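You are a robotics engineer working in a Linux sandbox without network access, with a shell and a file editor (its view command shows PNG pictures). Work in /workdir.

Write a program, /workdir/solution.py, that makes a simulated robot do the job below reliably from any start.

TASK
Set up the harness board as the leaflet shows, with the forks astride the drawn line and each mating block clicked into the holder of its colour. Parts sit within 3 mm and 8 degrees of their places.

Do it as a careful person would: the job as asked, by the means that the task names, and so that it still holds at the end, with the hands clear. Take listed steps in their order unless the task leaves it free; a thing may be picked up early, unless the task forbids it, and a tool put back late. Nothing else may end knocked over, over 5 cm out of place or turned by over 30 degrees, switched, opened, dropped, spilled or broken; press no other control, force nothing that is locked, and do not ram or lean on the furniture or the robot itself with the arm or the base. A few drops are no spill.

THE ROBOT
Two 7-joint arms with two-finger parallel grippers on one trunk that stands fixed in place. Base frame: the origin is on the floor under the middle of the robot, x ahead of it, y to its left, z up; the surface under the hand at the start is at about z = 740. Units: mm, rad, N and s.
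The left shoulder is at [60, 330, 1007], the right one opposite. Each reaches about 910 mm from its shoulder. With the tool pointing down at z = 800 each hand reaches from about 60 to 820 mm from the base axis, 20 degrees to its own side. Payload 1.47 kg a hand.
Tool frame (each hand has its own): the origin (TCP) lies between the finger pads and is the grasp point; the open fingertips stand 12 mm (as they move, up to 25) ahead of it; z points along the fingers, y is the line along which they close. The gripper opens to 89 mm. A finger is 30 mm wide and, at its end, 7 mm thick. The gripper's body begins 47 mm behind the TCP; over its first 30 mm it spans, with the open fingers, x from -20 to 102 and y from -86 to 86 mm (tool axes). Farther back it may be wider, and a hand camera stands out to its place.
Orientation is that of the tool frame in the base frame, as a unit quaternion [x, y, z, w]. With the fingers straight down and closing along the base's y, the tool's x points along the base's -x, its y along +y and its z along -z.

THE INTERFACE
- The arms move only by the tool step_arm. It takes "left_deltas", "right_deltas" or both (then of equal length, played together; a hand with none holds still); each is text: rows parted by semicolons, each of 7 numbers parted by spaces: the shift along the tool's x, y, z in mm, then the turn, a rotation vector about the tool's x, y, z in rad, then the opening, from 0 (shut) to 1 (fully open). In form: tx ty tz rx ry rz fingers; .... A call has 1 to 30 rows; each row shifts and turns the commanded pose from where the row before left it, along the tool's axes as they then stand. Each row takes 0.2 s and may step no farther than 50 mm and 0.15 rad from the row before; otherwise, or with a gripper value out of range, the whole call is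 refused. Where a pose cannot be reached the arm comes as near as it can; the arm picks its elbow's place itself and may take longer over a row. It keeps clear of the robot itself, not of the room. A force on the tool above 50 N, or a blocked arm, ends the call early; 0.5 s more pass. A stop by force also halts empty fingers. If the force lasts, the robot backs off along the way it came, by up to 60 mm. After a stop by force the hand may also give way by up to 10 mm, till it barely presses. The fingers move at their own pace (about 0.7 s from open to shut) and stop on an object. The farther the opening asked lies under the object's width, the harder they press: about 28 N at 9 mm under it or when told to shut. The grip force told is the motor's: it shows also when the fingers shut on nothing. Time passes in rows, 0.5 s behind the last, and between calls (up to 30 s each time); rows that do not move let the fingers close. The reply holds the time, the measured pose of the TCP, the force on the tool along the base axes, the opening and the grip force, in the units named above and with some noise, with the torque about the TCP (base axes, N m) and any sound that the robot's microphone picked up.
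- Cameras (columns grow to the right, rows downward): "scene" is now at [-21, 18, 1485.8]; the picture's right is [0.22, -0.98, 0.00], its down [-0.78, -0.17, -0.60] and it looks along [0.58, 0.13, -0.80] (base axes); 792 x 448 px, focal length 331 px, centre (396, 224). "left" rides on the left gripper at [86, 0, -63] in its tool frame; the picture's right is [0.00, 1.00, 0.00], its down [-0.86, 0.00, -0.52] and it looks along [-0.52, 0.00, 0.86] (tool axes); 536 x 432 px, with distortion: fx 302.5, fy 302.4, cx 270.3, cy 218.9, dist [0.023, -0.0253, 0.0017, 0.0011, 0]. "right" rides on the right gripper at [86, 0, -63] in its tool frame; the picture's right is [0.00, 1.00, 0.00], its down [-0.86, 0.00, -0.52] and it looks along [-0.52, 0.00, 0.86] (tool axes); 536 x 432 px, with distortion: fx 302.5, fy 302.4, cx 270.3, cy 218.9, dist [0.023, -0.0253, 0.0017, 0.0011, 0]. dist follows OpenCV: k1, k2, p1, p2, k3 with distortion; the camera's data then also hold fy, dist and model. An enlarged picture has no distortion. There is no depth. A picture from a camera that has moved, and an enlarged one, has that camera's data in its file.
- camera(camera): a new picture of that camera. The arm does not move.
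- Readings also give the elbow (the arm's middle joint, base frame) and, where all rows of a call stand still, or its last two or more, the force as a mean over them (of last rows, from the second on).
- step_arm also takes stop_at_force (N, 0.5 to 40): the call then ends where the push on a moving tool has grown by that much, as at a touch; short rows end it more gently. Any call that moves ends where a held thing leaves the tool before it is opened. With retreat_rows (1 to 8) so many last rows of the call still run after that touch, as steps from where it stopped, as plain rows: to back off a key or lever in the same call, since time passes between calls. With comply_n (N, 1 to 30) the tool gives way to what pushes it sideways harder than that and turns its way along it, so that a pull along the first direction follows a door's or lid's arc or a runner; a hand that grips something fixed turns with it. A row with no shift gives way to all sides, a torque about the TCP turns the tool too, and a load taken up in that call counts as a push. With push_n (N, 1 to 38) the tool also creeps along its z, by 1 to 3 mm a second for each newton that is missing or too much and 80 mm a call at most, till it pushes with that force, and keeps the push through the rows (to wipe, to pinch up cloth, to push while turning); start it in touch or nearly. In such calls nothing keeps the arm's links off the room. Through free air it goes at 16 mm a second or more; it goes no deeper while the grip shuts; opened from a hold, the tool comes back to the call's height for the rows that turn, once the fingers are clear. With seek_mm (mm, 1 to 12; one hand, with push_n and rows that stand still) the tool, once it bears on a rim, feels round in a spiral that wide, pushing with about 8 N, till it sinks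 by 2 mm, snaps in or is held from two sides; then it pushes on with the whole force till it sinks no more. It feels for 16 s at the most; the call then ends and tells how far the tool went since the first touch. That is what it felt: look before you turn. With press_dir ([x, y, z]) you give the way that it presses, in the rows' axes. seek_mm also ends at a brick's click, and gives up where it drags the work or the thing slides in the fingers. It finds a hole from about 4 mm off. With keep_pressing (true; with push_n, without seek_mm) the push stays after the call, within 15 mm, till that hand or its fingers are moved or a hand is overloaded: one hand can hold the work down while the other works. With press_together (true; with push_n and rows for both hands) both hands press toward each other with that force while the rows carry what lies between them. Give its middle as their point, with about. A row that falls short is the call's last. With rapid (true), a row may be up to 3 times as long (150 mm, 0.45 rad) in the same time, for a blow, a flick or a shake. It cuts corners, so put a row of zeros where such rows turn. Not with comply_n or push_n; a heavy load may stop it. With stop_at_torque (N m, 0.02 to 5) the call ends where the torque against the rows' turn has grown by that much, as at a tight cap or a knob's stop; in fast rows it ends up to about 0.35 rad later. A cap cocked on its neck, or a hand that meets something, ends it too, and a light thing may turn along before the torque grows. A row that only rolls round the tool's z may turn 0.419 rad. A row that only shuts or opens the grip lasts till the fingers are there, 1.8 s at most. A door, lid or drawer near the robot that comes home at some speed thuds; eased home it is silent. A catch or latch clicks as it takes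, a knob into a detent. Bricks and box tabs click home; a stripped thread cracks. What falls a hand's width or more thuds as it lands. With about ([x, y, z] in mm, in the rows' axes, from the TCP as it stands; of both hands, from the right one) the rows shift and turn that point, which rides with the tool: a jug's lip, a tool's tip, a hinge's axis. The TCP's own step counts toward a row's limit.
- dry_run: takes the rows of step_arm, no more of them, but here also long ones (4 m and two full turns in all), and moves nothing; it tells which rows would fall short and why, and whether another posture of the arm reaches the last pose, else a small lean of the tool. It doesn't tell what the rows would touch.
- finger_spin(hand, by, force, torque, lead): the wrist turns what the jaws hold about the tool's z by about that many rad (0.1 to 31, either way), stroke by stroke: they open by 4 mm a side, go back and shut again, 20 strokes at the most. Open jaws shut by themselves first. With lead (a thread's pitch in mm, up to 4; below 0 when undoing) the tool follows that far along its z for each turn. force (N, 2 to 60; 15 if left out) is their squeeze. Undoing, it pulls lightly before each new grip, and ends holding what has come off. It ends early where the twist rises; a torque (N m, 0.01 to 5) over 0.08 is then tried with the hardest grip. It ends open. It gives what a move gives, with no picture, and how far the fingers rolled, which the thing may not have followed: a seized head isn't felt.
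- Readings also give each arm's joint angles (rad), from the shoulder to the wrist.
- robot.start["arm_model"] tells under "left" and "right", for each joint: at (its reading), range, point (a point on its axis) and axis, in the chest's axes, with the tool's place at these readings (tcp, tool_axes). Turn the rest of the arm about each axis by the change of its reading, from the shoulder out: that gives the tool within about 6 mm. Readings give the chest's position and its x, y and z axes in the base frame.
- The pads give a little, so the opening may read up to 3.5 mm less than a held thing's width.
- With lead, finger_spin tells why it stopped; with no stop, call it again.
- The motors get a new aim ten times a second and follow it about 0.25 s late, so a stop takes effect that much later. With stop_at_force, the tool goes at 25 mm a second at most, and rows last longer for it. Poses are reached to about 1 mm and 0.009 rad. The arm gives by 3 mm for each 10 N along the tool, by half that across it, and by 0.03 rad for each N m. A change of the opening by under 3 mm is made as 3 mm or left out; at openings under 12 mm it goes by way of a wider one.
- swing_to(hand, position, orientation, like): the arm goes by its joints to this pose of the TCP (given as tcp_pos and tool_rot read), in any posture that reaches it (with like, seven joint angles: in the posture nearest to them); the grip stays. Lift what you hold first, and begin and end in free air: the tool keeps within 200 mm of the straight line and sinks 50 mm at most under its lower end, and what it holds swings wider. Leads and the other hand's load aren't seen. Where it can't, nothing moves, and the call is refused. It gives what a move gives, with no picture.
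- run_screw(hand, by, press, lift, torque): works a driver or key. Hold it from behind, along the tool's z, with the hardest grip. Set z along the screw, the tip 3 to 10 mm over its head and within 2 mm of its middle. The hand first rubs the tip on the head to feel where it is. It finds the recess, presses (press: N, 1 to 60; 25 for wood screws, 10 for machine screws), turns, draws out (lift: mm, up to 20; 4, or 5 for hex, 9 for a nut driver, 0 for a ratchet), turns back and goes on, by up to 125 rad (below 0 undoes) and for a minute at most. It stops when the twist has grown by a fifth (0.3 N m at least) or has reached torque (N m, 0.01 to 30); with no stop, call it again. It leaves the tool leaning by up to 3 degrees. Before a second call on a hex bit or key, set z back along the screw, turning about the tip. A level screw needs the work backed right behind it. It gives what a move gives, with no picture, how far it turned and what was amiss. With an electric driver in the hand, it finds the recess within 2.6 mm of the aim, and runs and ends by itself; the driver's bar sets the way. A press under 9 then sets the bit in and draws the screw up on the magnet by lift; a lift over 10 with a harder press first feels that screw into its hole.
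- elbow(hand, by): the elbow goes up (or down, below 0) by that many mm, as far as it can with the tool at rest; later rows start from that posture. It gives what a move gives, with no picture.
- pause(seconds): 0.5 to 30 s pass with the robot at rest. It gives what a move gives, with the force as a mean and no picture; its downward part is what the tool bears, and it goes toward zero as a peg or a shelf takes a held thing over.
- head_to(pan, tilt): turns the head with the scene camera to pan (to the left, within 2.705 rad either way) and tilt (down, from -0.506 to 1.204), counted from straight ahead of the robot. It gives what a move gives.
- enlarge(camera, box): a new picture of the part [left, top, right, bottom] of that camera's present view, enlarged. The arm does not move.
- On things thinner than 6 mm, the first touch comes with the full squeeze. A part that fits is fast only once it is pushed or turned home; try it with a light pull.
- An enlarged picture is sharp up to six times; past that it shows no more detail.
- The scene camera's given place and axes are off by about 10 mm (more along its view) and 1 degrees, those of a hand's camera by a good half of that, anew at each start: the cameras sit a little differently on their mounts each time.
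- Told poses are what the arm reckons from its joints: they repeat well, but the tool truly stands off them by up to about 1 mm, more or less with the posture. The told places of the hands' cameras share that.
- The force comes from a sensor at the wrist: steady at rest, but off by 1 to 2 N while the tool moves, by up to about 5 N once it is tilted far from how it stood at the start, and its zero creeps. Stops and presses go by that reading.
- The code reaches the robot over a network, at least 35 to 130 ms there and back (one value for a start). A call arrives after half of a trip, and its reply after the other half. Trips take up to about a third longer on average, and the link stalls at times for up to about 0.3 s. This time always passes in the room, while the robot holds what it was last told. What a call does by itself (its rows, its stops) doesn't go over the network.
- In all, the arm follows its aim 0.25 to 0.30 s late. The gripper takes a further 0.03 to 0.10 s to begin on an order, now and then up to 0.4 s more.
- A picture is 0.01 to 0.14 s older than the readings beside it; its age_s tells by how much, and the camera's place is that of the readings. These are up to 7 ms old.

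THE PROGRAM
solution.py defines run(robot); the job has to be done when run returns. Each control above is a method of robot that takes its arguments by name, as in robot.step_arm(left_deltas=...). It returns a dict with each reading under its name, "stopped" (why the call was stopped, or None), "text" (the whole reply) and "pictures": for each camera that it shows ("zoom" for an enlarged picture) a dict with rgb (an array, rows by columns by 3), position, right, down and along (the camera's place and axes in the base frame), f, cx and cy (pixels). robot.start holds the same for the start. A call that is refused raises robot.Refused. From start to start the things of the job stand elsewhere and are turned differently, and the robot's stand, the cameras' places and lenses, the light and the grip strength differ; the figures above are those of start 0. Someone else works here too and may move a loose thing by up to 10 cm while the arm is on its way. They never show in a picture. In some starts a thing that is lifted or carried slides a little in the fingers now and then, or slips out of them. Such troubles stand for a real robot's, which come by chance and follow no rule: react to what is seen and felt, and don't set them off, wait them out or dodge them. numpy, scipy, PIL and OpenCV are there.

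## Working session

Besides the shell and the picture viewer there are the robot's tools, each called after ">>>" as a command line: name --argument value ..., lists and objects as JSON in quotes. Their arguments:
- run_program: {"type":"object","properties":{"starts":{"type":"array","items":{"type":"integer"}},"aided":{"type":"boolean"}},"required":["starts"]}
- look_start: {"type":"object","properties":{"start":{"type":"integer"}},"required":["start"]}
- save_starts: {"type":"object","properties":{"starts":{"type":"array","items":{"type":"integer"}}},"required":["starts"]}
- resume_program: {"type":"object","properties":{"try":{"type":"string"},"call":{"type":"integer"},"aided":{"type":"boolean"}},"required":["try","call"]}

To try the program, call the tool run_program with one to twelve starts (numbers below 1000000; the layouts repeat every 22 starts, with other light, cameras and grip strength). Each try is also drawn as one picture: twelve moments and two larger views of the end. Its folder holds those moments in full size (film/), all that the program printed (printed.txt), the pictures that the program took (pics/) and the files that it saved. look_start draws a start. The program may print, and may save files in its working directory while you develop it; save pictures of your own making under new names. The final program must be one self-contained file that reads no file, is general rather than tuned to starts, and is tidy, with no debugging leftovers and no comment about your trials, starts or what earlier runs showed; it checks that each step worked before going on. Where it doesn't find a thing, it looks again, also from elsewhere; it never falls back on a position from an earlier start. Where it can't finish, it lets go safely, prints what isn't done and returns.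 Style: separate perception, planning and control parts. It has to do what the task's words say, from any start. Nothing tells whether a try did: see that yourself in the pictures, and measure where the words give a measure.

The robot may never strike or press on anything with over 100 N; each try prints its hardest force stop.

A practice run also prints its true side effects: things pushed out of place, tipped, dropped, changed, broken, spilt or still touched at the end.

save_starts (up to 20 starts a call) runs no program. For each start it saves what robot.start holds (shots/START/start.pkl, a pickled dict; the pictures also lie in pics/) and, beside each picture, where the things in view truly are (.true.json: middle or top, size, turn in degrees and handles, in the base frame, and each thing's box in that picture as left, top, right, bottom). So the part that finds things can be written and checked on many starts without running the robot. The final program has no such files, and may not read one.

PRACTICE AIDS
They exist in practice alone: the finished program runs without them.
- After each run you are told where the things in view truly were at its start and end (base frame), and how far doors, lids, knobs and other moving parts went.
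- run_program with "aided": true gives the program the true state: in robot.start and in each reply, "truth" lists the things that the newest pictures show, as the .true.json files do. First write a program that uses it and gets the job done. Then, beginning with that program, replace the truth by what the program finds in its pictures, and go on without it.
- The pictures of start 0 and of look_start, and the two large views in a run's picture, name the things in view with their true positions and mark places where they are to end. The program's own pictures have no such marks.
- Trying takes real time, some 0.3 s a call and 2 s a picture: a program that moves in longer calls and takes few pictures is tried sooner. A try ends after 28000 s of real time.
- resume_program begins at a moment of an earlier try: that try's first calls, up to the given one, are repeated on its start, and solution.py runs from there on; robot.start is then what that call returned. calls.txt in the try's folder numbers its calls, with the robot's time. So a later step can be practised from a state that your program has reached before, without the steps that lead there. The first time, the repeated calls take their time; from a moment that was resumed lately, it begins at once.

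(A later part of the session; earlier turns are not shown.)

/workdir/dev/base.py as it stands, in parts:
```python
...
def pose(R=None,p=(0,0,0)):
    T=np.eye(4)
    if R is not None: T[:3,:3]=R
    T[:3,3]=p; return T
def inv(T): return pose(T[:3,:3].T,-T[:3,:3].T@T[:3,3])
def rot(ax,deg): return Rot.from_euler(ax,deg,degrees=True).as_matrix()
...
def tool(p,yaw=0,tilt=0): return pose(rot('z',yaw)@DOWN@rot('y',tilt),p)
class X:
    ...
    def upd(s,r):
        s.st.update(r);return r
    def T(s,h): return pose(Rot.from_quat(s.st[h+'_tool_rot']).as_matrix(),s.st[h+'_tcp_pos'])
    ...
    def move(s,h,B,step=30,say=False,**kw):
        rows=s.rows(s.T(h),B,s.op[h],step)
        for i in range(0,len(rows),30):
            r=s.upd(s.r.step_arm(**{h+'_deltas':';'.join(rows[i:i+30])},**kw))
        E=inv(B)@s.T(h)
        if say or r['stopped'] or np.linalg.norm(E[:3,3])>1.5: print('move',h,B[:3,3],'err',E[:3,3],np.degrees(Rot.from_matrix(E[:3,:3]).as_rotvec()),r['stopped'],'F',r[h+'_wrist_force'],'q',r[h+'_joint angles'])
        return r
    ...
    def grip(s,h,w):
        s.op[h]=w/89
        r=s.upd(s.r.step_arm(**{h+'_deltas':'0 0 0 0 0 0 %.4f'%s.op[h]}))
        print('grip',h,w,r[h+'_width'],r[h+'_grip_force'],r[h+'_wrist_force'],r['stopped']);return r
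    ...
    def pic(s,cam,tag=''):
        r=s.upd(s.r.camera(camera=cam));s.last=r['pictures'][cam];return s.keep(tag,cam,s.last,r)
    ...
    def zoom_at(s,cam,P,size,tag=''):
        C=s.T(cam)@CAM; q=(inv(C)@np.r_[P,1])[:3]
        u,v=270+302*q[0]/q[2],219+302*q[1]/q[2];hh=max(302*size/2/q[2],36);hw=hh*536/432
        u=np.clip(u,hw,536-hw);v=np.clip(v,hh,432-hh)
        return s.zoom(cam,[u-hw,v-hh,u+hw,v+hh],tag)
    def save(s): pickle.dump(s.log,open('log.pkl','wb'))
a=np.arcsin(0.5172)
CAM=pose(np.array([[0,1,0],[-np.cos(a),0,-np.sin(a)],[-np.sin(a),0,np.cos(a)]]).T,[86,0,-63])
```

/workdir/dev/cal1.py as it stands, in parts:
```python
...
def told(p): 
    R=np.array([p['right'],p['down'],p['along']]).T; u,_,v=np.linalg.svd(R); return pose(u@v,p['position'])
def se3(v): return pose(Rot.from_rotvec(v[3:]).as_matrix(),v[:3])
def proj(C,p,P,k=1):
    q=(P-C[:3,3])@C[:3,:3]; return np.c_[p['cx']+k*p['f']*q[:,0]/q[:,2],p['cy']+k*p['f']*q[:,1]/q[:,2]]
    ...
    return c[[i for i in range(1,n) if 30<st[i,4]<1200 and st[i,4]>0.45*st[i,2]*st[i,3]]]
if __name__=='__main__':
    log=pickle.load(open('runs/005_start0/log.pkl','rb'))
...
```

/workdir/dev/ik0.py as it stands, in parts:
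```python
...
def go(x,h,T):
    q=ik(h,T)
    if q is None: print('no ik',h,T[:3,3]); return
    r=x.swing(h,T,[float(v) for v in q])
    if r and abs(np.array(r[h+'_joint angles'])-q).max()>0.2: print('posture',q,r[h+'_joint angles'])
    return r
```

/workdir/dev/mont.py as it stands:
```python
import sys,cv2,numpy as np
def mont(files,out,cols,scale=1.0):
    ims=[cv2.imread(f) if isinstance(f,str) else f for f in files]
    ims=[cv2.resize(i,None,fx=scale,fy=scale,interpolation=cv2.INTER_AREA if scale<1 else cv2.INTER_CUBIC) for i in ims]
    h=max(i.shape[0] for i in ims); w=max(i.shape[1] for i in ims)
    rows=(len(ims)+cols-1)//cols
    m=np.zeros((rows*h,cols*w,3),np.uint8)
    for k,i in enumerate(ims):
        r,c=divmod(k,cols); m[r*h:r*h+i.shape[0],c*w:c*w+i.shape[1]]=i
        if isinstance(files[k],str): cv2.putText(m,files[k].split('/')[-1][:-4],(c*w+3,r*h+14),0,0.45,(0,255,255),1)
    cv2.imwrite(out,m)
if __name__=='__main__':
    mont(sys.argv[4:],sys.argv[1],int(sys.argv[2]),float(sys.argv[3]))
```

>>> run_program --starts '[0]' --aided true

```text
start 0: the program ran to its end; ended at 73 s after 76 calls; force stops 0; side effects: none; picture: runs/006_start0/film.png
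truly, at the start (base frame, mm): harness board middle [524.0, 71.0, 750.0], turned 169.0 degrees; wire fork middle [714.0, 413.0, 771.0], turned 70.0 degrees; wire fork middle [461.0, 428.0, 771.0], turned 162.0 degrees; wire fork middle [636.0, 433.0, 771.0], turned 2.0 degrees; wire fork middle [332.0, 281.0, 771.0], turned 0.0 degrees; wire fork middle [771.0, 409.0, 771.0], turned 12.0 degrees; corner post middle [441.0, 281.0, 770.0], turned -82.0 degrees; corner post middle [890.0, 388.0, 770.0], turned 47.0 degrees; corner post middle [746.0, 234.0, 770.0], turned -166.0 degrees; corner post middle [508.0, 266.0, 770.0], turned -112.0 degrees; green holder middle [458.0, -100.0, 755.0], turned 141.0 degrees; red holder middle [846.0, -183.0, 755.0], turned -164.0 degrees; blue holder middle [782.0, -173.0, 755.0], turned 98.0 degrees; green mating block middle [626.0, -302.0, 749.0], turned -32.0 degrees; red mating block middle [557.0, -250.0, 749.0], turned 56.0 degrees; blue mating block middle [738.0, -289.0, 749.0], turned -126.0 degrees
truly, at the end (base frame, mm): harness board middle [524.0, 71.0, 750.0], turned 169.0 degrees; wire fork middle [714.0, 413.0, 771.0], turned 70.0 degrees; wire fork middle [461.0, 428.0, 771.0], turned 162.0 degrees; wire fork middle [636.0, 433.0, 771.0], turned 2.0 degrees; wire fork middle [332.0, 280.0, 771.0], turned 0.0 degrees; wire fork middle [771.0, 409.0, 771.0], turned 12.0 degrees; corner post middle [440.0, 281.0, 770.0], turned -81.0 degrees; corner post middle [890.0, 388.0, 770.0], turned 47.0 degrees; corner post middle [746.0, 234.0, 770.0], turned -166.0 degrees; corner post middle [508.0, 266.0, 770.0], turned -112.0 degrees; green holder middle [458.0, -100.0, 755.0], turned 141.0 degrees; red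 holder middle [846.0, -183.0, 755.0], turned -164.0 degrees; blue holder middle [782.0, -173.0, 755.0], turned 98.0 degrees; green mating block middle [626.0, -302.0, 749.0], turned -32.0 degrees; red mating block middle [557.0, -250.0, 749.0], turned 56.0 degrees; blue mating block middle [738.0, -289.0, 749.0], turned -126.0 degrees
grip left 89 88.7 0.0 [0.3, -0.3, -0.2] None
grip left 60 59.8 0.0 [0.3, -0.3, -0.2] None
grip left 40 40.1 0.1 [0.2, -0.2, -0.2] None
grip left 26 25.8 0.0 [0.1, -0.3, -0.3] None
grip left 14 13.9 0.0 [0.3, -0.4, -0.3] None
grip left 0 0.0 23.0 [0.4, -0.4, -0.3] None
grip left 26 25.8 0.1 [0.3, -0.3, -0.1] None
grip left 42 42.2 0.0 [-0.1, -0.1, 0.0] None
move left [332. 281. 808.] err [-0.5  0.2  0.2] [ 0.32  0.32 -0.08] None F [0.1, -0.1, 0.0] q [0.138, -0.354, 0.042, 2.923, 0.035, 0.567, -1.421]
grip left 14 25.8 28.0 [0.4, -0.1, 0.1] None
move left [332. 281. 930.] err [0.3 0.3 0.1] [ 0.08 -0.08 -0.16] None F [0.3, -0.6, -0.5] q [0.124, -0.661, 0.054, 2.726, 0.035, 1.077, -1.421]
refused it found no way there; nothing moved
move left [332. 281. 808.] err [ 0.3 -0.4 -0.4] [-0.08 -0.08  0.32] None F [0.1, -0.2, -0.1] q [0.131, -0.347, 0.058, 2.913, 0.035, 0.579, -1.419]
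grip left 42 42.2 0.0 [0.0, -0.1, 0.1] None
grip left 36 36.0 0.1 [0.2, 0.1, -0.3] None
move left [441. 281. 807.] err [-0.27 -0.24  0.5 ] [-0.08 -0.09 -0.03] None F [0.2, -0.4, 0.0] q [0.017, 0.017, 0.11, 2.552, -0.007, 0.572, -1.299]
grip left 8 19.7 27.4 [0.2, -0.3, -0.1] None
move left [441. 281. 930.] err [-0.61  0.72  0.  ] [-0.01  0.16  0.13] None F [0.2, -0.1, 0.0] q [0.023, -0.246, 0.098, 2.409, 0.033, 0.977, -1.333]
refused it found no way there; nothing moved
move left [450.  60. 930.] err [-1.7  0.8  0.7] [-0.16 -0.24 -0.24] None F [0.1, 0.1, -0.9] q [1.805, -1.772, -1.796, 2.499, -0.375, 0.387, -3.058]
move left [441. 281. 807.] err [ 0.14 -0.28  0.  ] [-0.23 -0.26 -0.03] None F [0.0, 0.5, -0.7] q [0.017, 0.017, 0.112, 2.546, -0.012, 0.581, -1.292]
grip left 36 36.0 0.0 [0.2, 0.2, -0.3] None
```

```bash
cd /workdir; cat > dev/lm.py <<'E'
import sys,pickle,cv2,re
sys.path.insert(0,'dev')
from mont import mont
log=pickle.load(open(sys.argv[1]+'/log.pkl','rb'))
ims=[]
for i,l in enumerate(log):
    if re.search(sys.argv[2],f"{i}:{l['tag']}"):
        im=l['pic']['rgb'][...,::-1].copy()[:,:536] if l['cam']!='scene' else cv2.resize(l['pic']['rgb'][...,::-1],(536,303))
        if len(sys.argv)>5: im=(255*(im/255.)**float(sys.argv[5])).astype('uint8')
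        cv2.putText(im,f"{i} {l['tag']}",(5,22),0,0.7,(0,255,255),2);ims.append(im)
mont(ims,'dev/a.png',int(sys.argv[3]),float(sys.argv[4]))
E
python3 dev/lm.py runs/006_start0 'g\d|own|side|front' 5 0.6 0.7; cp dev/a.png dev/b.png;  python3 dev/lm.py runs/006_start0 'fork|post' 4 0.7 0.7
```

```text
(no output)
```

View /workdir/dev/b.png

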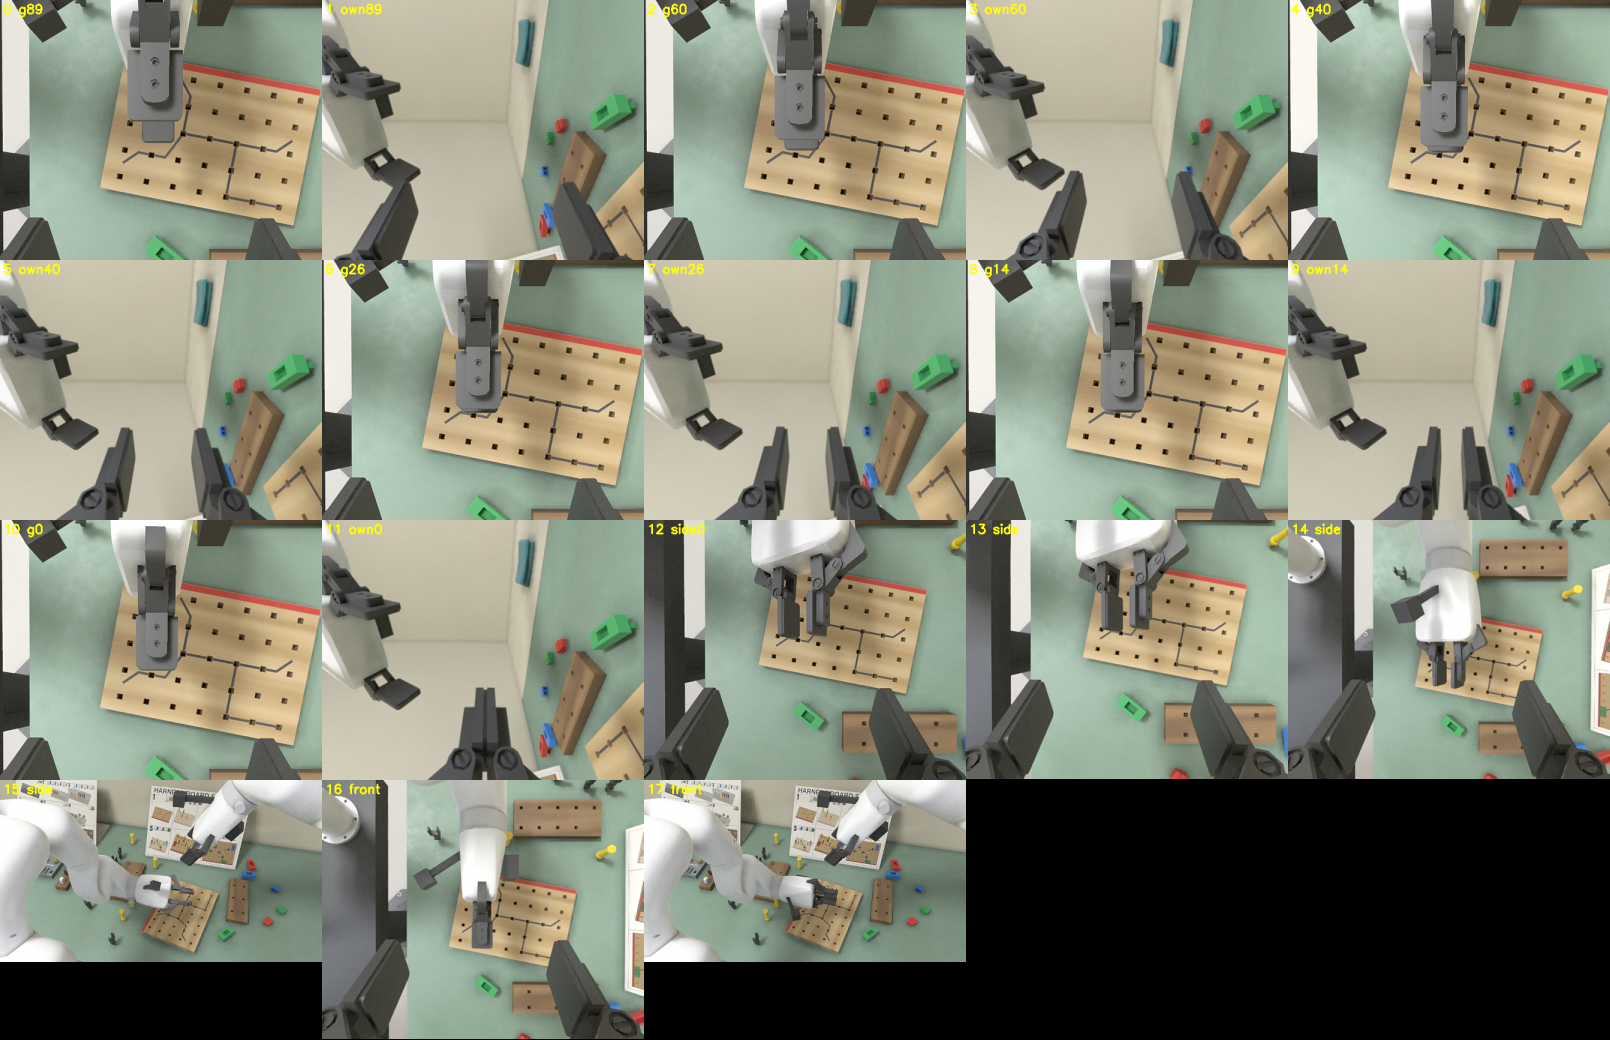

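View /workdir/dev/a.png

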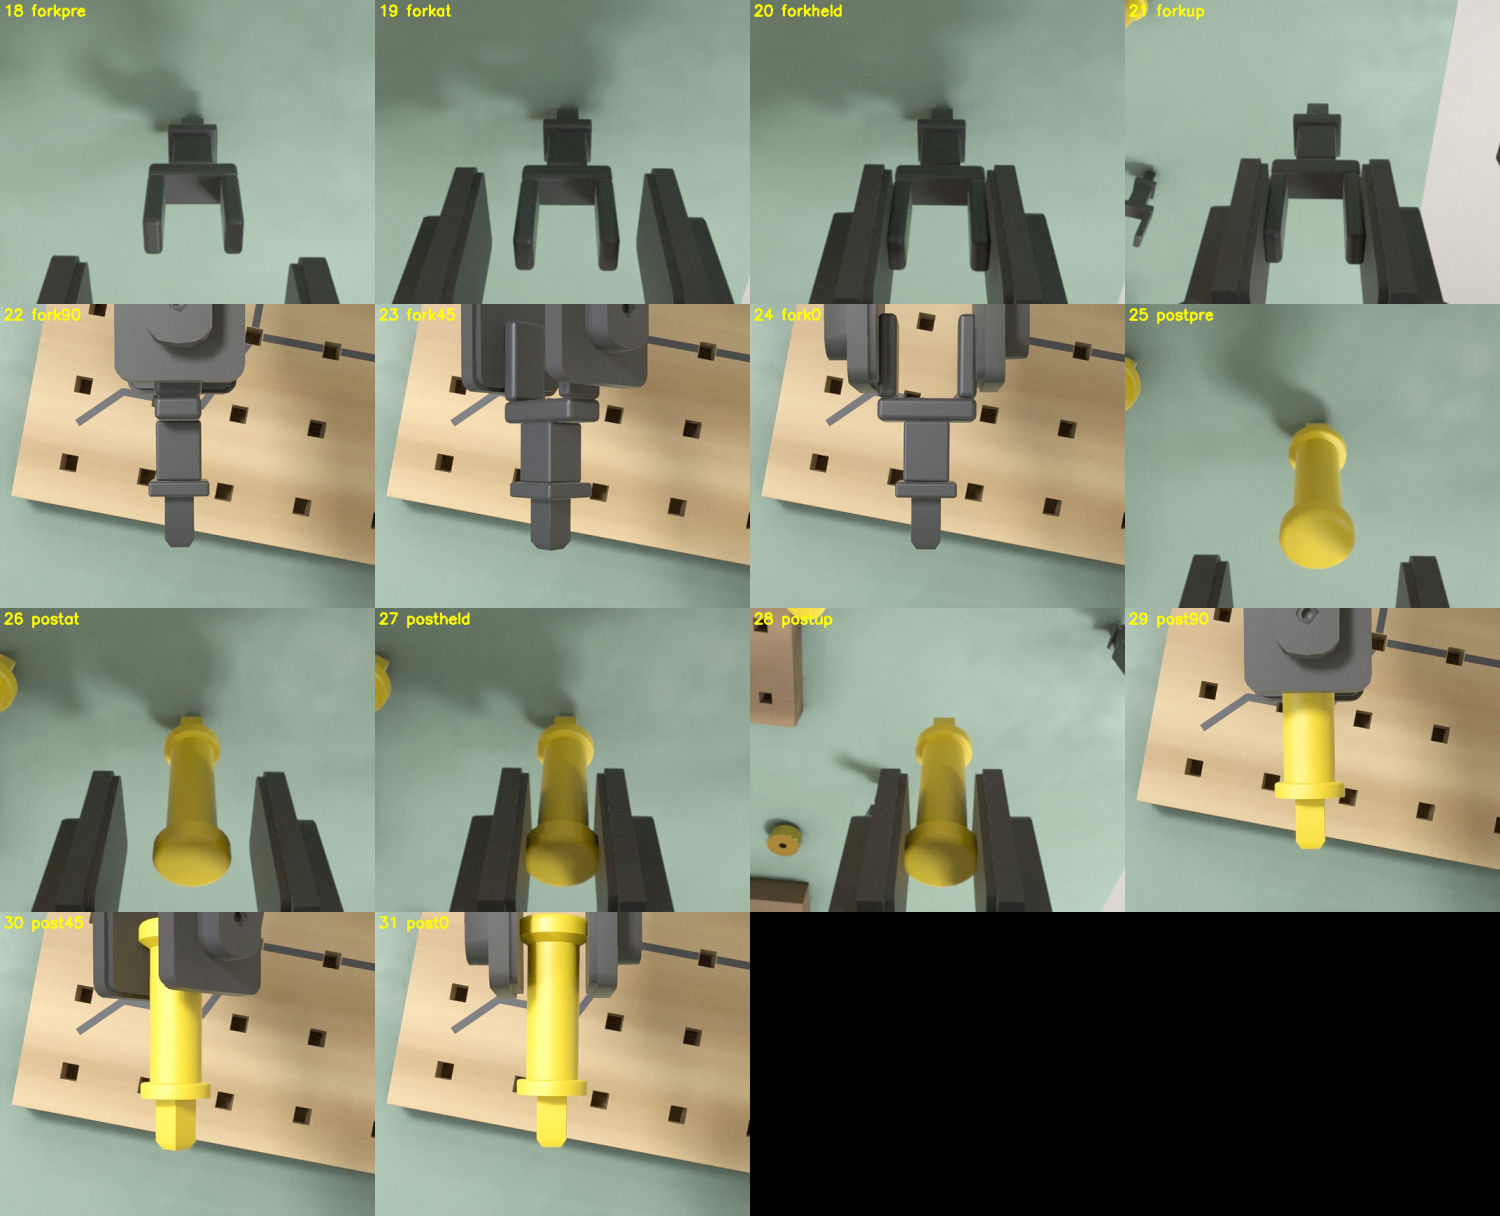

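```bash
cd /workdir; cat > dev/rect.py <<'E'
import sys; sys.path.insert(0,'dev')
from cal1 import *
from mont import mont
MOUNT={'left':np.r_[0.04,-4.83,-5.6,np.radians([0.3,-0.38,-0.25])],'right':np.r_[6.0,8.5,-4.3,np.radians([-0.74,-1.04,0.16])]}
def rect(l,T,a,b,ra,rb,s,grid=5,gam=0.7):
    p=l['pic'];C=told(p)@se3(MOUNT[l['cam']])
    A,B=np.meshgrid(np.arange(ra[0],ra[1],1/s),np.arange(rb[0],rb[1],1/s))
    P=T[:3,3]+A.reshape(-1,1)*T[:3,a]+B.reshape(-1,1)*T[:3,b]
    u=proj(C,p,P).reshape(A.shape+(2,)).astype(np.float32)
    im=cv2.remap(p['rgb'][...,::-1],u[...,0],u[...,1],cv2.INTER_CUBIC); im=(255*(im/255.)**gam).astype('uint8');o=im.copy()
    for v in range(ra[0],ra[1]):
        if v%grid==0: cv2.line(o,(int((v-ra[0])*s),0),(int((v-ra[0])*s),9999),(255,0,0),1)
    for v in range(rb[0],rb[1]):
        if v%grid==0: cv2.line(o,(0,int((v-rb[0])*s)),(9999,int((v-rb[0])*s)),(255,0,0),1)
    im=cv2.addWeighted(im,0.7,o,0.3,0)
    for v in range(ra[0],ra[1]):
        if v%(2*grid)==0: cv2.putText(im,str(v),(int((v-ra[0])*s),12),0,0.4,(0,0,255),1)
    for v in range(rb[0],rb[1]):
        if v%(2*grid)==0: cv2.putText(im,str(v),(0,int((v-rb[0])*s)),0,0.4,(0,0,255),1)
    return im
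if __name__=='__main__':
    L=pickle.load(open('runs/006_start0/log.pkl','rb'))
    mont([rect(L[i],L[i]['left'],a,2,(-20,20),(0,75),10,gam=0.9) for i,a in ((22,0),(24,1),(29,0),(31,1))],'dev/a.png',4)
    mont([rect(L[i],L[i]['left'],a,2,(-110,130),(-220,40),3,10) for i,a in ((16,0),(14,1))],'dev/b.png',4)
E
python3 dev/rect.py
```

```text
(no output)
```

View /workdir/dev/a.png

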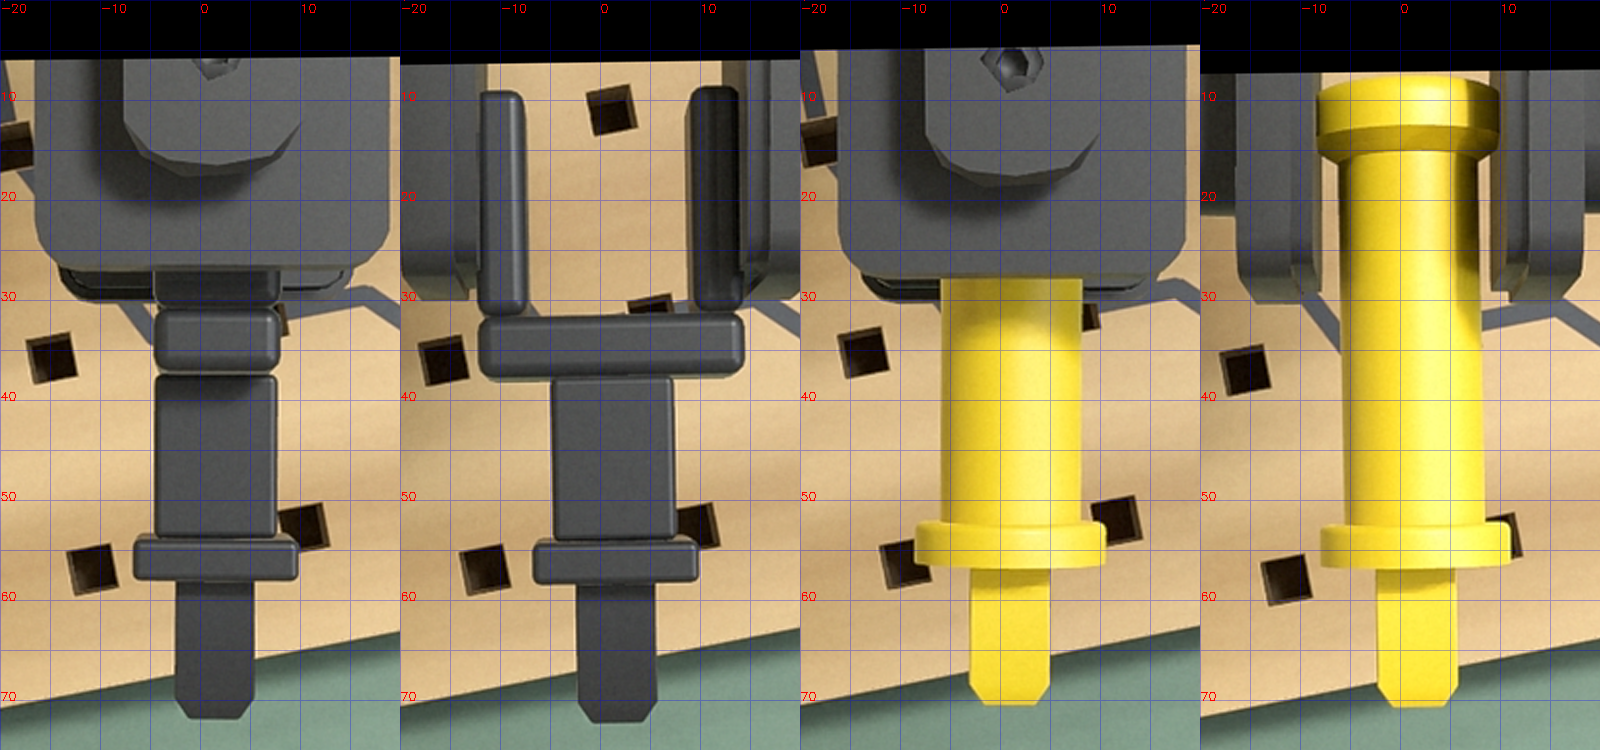

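View /workdir/dev/b.png

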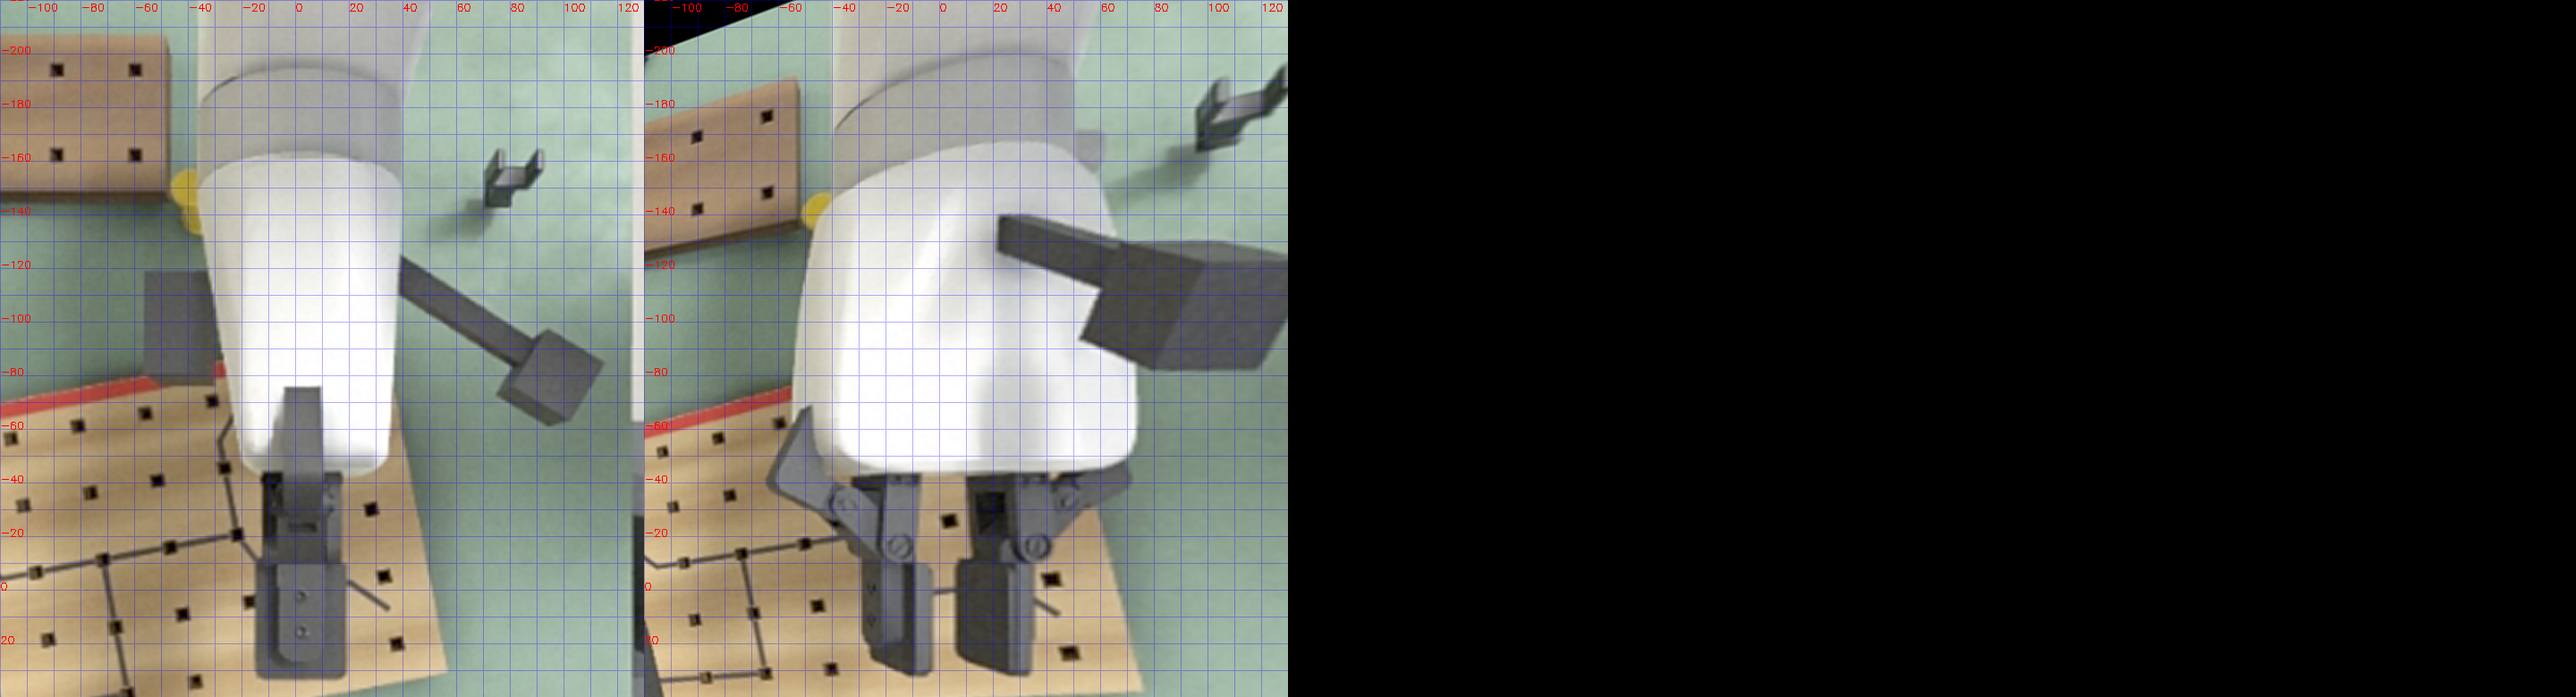

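```bash
cd /workdir; cat > dev/e3.py <<'E'
def side(p,roll): return pose(np.array([[0,0,1],[1,0,0],[0,1,0.]]).T@rot('z',roll),p)
def above(p):
    C=pose(np.array([[-1,0,0],[0,1,0],[0,0,-1.]]).T,p); return C@inv(CAM)
def show(x,tag,rolls,size=90,off=25):
    for roll in rolls:
        T=side([450,-60,930],roll); x.move('right',T)
        x.zoom_at('left',T[:3,3]+off*T[:3,2],size,f'{tag}{roll}')
def run(robot):
    x=X(robot)
    try:
        go(x,'left',above([450,-25,1120]))
        for name,p,yaw,w,zt,zg in [('holder',[458,-100],141-90,56,770,16),('block',[557,-250],56-90,28,758,16)]:
            x.grip('right',w+16)
            x.move('right',tool([450,-200,950],0))
            go(x,'right',tool(p+[900],yaw))
            x.move('right',tool(p+[zt+45],yaw));x.zoom_at('right',p+[750],70,name+'pre')
            x.move('right',tool(p+[zt+zg],yaw),say=True)
            x.grip('right',w-12)
            x.move('right',tool(p+[930],yaw),say=True);x.zoom_at('right',p+[930-30],70,name+'up')
            x.move('right',side([450,-60,930],0));show(x,name,[0,45,90,135,180],70,30)
            x.move('left',above([450,40,1220]));x.pic('left','back')
            x.move('left',above([450,60,1120]));x.zoom_at('left',[450,-30,930],70,name+'under')
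            x.move('left',above([450,-25,1120]))
            x.move('right',side([450,-60,930],0))
            x.move('right',tool(p+[900],yaw));x.move('right',tool(p+[zt+20],yaw));x.move('right',tool(p+[zt+zg],yaw),say=True)
            x.grip('right',w+16);x.move('right',tool(p+[900],yaw))
    finally: x.save()
E
cat dev/base.py dev/ik0.py dev/e3.py > solution.py
```

```text
(no output)
```

>>> run_program --starts '[0]' --aided true

```text
start 0: the program ran to its end; ended at 90 s after 63 calls; force stops 0; side effects: none; picture: runs/007_start0/film.png
truly, at the start (base frame, mm): harness board middle [524.0, 71.0, 750.0], turned 169.0 degrees; wire fork middle [714.0, 413.0, 771.0], turned 70.0 degrees; wire fork middle [461.0, 428.0, 771.0], turned 162.0 degrees; wire fork middle [636.0, 433.0, 771.0], turned 2.0 degrees; wire fork middle [332.0, 281.0, 771.0], turned 0.0 degrees; wire fork middle [771.0, 409.0, 771.0], turned 12.0 degrees; corner post middle [441.0, 281.0, 770.0], turned -82.0 degrees; corner post middle [890.0, 388.0, 770.0], turned 47.0 degrees; corner post middle [746.0, 234.0, 770.0], turned -166.0 degrees; corner post middle [508.0, 266.0, 770.0], turned -112.0 degrees; green holder middle [458.0, -100.0, 755.0], turned 141.0 degrees; red holder middle [846.0, -183.0, 755.0], turned -164.0 degrees; blue holder middle [782.0, -173.0, 755.0], turned 98.0 degrees; green mating block middle [626.0, -302.0, 749.0], turned -32.0 degrees; red mating block middle [557.0, -250.0, 749.0], turned 56.0 degrees; blue mating block middle [738.0, -289.0, 749.0], turned -126.0 degrees
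truly, at the end (base frame, mm): harness board middle [524.0, 71.0, 750.0], turned 169.0 degrees; wire fork middle [714.0, 413.0, 771.0], turned 70.0 degrees; wire fork middle [461.0, 428.0, 771.0], turned 162.0 degrees; wire fork middle [636.0, 433.0, 771.0], turned 2.0 degrees; wire fork middle [332.0, 281.0, 771.0], turned 0.0 degrees; wire fork middle [771.0, 409.0, 771.0], turned 12.0 degrees; corner post middle [441.0, 281.0, 770.0], turned -82.0 degrees; corner post middle [890.0, 388.0, 770.0], turned 47.0 degrees; corner post middle [746.0, 234.0, 770.0], turned -166.0 degrees; corner post middle [508.0, 266.0, 770.0], turned -112.0 degrees; green holder middle [458.0, -98.0, 755.0], turned 141.0 degrees; red holder middle [846.0, -183.0, 755.0], turned -164.0 degrees; blue holder middle [782.0, -173.0, 755.0], turned 98.0 degrees; green mating block middle [626.0, -302.0, 749.0], turned -32.0 degrees; red mating block middle [557.0, -249.0, 749.0], turned 56.0 degrees; blue mating block middle [738.0, -289.0, 749.0], turned -126.0 degrees
grip right 72 72.1 0.1 [-0.1, -0.3, 0.3] None
move right [ 458. -100.  786.] err [0.06 0.08 0.1 ] [-0.05  0.1   0.07] None F [0.1, -0.1, 0.2] q [0.709, 0.278, -0.183, 2.281, 0.091, 0.592, 2.709]
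grip right 44 56.1 28.0 [0.1, -0.2, 0.3] None
move right [ 458. -100.  930.] err [-0.34  0.53 -0.3 ] [-0.05 -0.15  0.33] None F [-0.1, 0.0, -0.1] q [0.719, 0.007, -0.194, 2.145, 0.002, 0.99, 2.782]
move right [450. -60. 930.] err [ -1.    1.4 -14.2] [ 39.71 -13.87 -39.83] None F [1.1, -1.8, -0.7] q [1.14, 0.981, -1.388, 1.869, 1.517, 2.297, 3.06]
move right [450. -60. 930.] err [ -1.9   0.8 -15.9] [ 39.19 -13.74 -39.31] None F [1.2, -1.7, -1.4] q [1.145, 1.009, -1.408, 1.88, 1.539, 2.325, 3.061]
move right [450. -60. 930.] err [ -0.57   1.56 -15.6 ] [ 33.35 -29.73 -82.22] None F [1.0, -1.7, -0.7] q [1.145, 1.007, -1.407, 1.88, 1.539, 2.325, 3.061]
move right [450. -60. 930.] err [  0.7   1.5 -15.6] [  22.07  -45.68 -124.45] None F [1.1, -1.6, -0.6] q [1.145, 1.007, -1.407, 1.88, 1.539, 2.325, 3.061]
move right [450. -60. 930.] err [  1.56   0.57 -15.6 ] [   3.52  -61.31 -165.37] None F [1.1, -1.6, -0.7] q [1.145, 1.007, -1.407, 1.88, 1.539, 2.325, 3.061]
move right [ 458. -100.  786.] err [-0.89 -0.31 -0.4 ] [-0.01 -0.51  0.07] None F [0.1, -0.5, 0.3] q [-0.654, 0.73, 1.22, 2.215, -0.942, 0.88, -2.857]
grip right 72 72.1 0.0 [0.1, -0.2, 0.2] None
grip right 44 43.9 0.0 [0.1, -0.3, 0.1] None
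refused it found no way there; nothing moved
move right [ 557. -250.  774.] err [ 0.41 -0.28 -1.  ] [ 0.15 -0.29 -0.17] None F [0.0, -0.2, 0.4] q [-0.756, 0.688, 0.972, 2.063, -0.805, 0.822, -1.845]
grip right 16 27.9 28.4 [-0.1, -0.2, 0.2] None
move right [ 557. -250.  930.] err [ 0.39  0.58 -0.2 ] [ 0.19 -0.18 -0.06] None F [0.2, -0.2, -0.2] q [-1.002, 0.454, 1.316, 1.95, -0.496, 1.122, -2.032]
move right [450. -60. 930.] err [-0.6  1.7 -0.4] [0. 0. 0.] None F [1.2, -2.1, 0.8] q [-1.278, 1.456, 1.417, 2.496, 0.408, 0.396, -2.066]
move right [ 557. -250.  774.] err [ 0.2   0.83 -0.8 ] [-0.1  -0.33 -0.06] None F [-0.3, -0.5, 2.2] q [-0.728, 0.665, 0.939, 2.065, -0.77, 0.801, -1.866]
grip right 44 43.5 0.0 [-0.1, -0.2, 0.0] None
```

```bash
cd /workdir; python3 dev/lm.py runs/007_start0 '.' 5 0.6 0.8
```

```text
(no output)
```

View /workdir/dev/a.png

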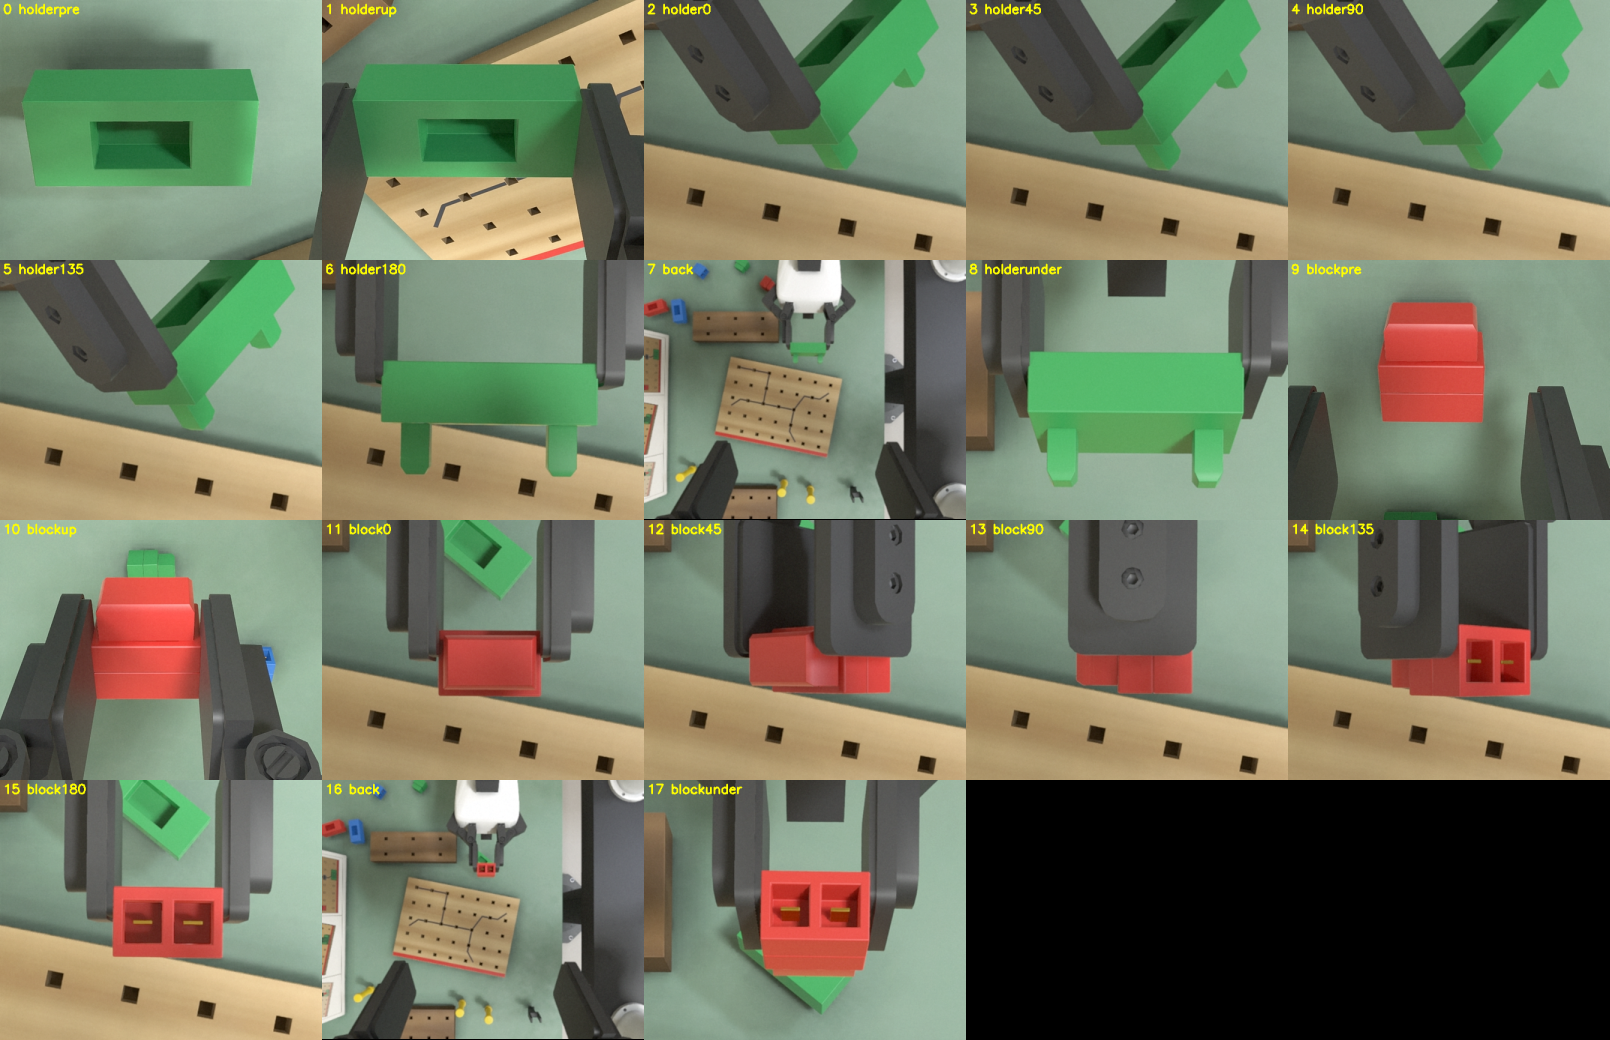

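```bash
cd /workdir; cat > dev/t.py <<'E'
import sys; sys.path.insert(0,'dev')
from rect import *
L=pickle.load(open('runs/007_start0/log.pkl','rb'))
sh=lambda T,v:T@pose(None,v)
ims=[rect(L[6],sh(L[6]['right'],[-13,0,0]),1,2,(-32,32),(5,55),8,gam=1),
rect(L[1],sh(L[1]['right'],[0,0,16]),1,0,(-32,32),(-25,25),8,gam=1),
rect(L[11],sh(L[11]['right'],[15,0,0]),1,2,(-32,32),(5,55),8,gam=1),
rect(L[13],sh(L[13]['right'],[0,-14,0]),0,2,(-32,32),(5,55),8,gam=1),
rect(L[15],sh(L[15]['right'],[-15,0,0]),1,2,(-32,32),(5,55),8,gam=1),
rect(L[10],sh(L[10]['right'],[0,0,16]),1,0,(-32,32),(-25,25),8,gam=1)]
mont(ims,'dev/a.png',3)
a=L[16]['pic']['rgb'][:150,200:360,::-1];b=pickle.load(open('runs/006_start0/log.pkl','rb'))[17]['pic']['rgb'][120:380,300:600,::-1]
mont([cv2.resize(a,None,fx=3,fy=3),cv2.resize(b,None,fx=1.8,fy=1.8)],'dev/b.png',2)
E
python3 dev/t.py
```

```text
(no output)
```

View /workdir/dev/a.png

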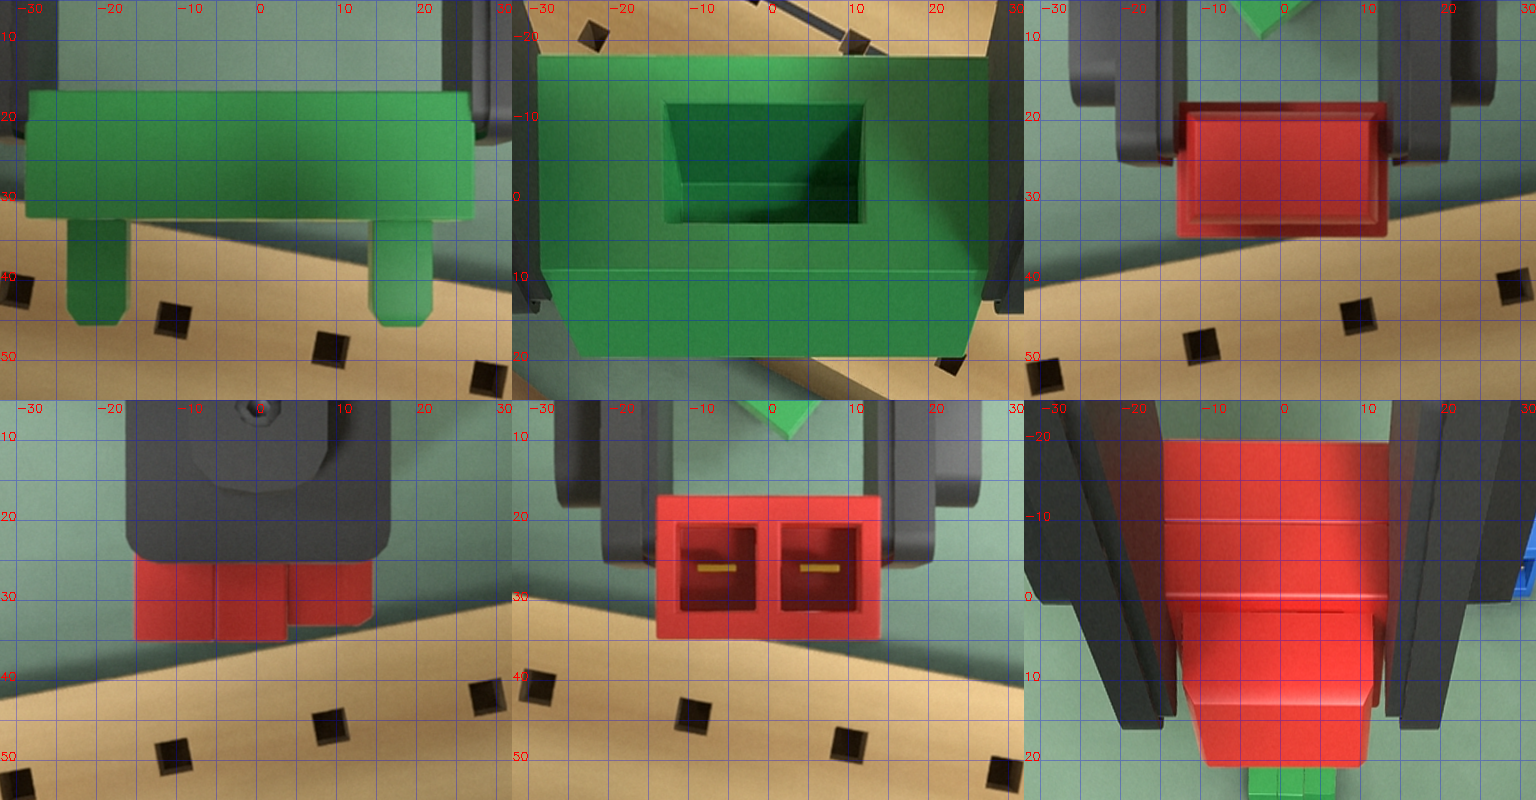

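View /workdir/dev/b.png

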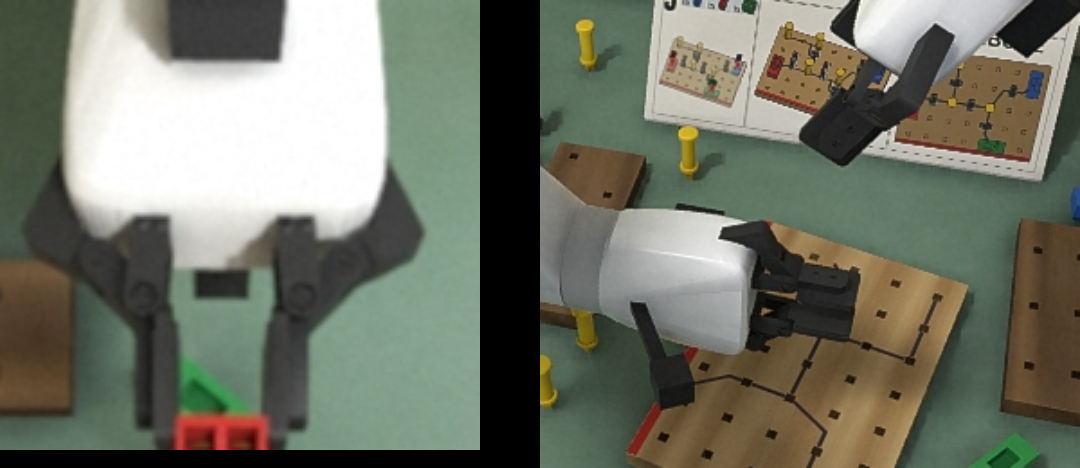

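```bash
cd /workdir; cat > dev/e4.py <<'E'
def tr(x,name,near):
    r=x.r.camera(camera='scene');t=[t for t in r['truth'] if t['name']==name]
    if t: t=min(t,key=lambda t:np.linalg.norm(np.array(t['centre'][:2])-near));print('   truth',t['centre'],t['yaw'],t['tilt'])
def run(robot):
    x=X(robot);B=pose(rot('z',169.1),[524,71,760])
    try:
        x.move('right',tool([330,-400,1050]))
        for k in range(4):
            r=x.upd(robot.step_arm(left_deltas='0 0 0 0 0 0 1'));print(r['left_tcp_pos'])
        for d in (0.3,0.3,0.3,0.3,0.3,0.3,-1.8,20,-20,20,-20):
            r=x.upd(robot.step_arm(left_deltas=f'0 {d} 0 0 0 0 1'));print(d,r['left_tcp_pos'],end=';')
        print()
        for name,p,yaw,w,zt,hole in [('corner post',[441,281],98,20,801,[-40,0]),('wire fork',[332,281],90,26,802,[40,-40])]:
            x.grip('left',w+16)
            x.move('left',tool(p+[900],yaw));x.move('left',tool(p+[zt+6],yaw));x.grip('left',w-12)
            x.move('left',tool(p+[900],yaw))
            H=(B@np.r_[hole,0,1])[:3];z0=zt+6+20
            for off,dyaw in [([0,0],0),([1,0],0),([-1,0],0),([0,1],0),([0,-1],0),([0,0],6),([0,2],0),([0,-2],0),([2,0],0)]:
                q=H[:2]+rot('z',79.1)[:2,:2]@off
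                if off==[0,0] and not dyaw: x.move('left',tool([*q,900],79.1))
                x.move('left',tool([*q,z0+4],79.1+dyaw));e=x.T('left')[:2,3]-q
                x.zoom_at('left',H,50,f'{off}')
                r=x.upd(robot.step_arm(left_deltas=';'.join(['0 0 2 0 0 0 %f'%x.op['left']]*11),stop_at_force=8))
                print(name,off,dyaw,'e',e,'depth %.1f'%(z0-r['left_tcp_pos'][2]),r['left_wrist_force'],r['left_wrist_torque'],r['stopped'],r.get('sound'))
                if off==[0,0] and not dyaw: print([l for l in r['text'].split('\n') if not l.startswith(('left_','right_','chest','head'))])
                T=x.T('left');T[2,3]=z0+4;x.move('left',T,step=5)
            x.move('left',tool([*H[:2],z0+4],79.1));x.zoom_at('left',H,50,'last')
            r=x.upd(robot.step_arm(left_deltas=';'.join(['0 0 2 0 0 0 %f'%x.op['left']]*14),stop_at_force=25))
            print('final depth %.1f'%(z0-r['left_tcp_pos'][2]),r['left_wrist_force'],r['stopped'])
            x.grip('left',w+12);x.zoom_at('left',H,70,'in');T=x.T('left');T[2,3]=900;x.move('left',T);tr(x,name,H[:2]);tr(x,'harness board',H[:2])
    finally: x.save()
E
cat dev/base.py dev/ik0.py dev/e4.py > solution.py
```

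```text
(no output)
```

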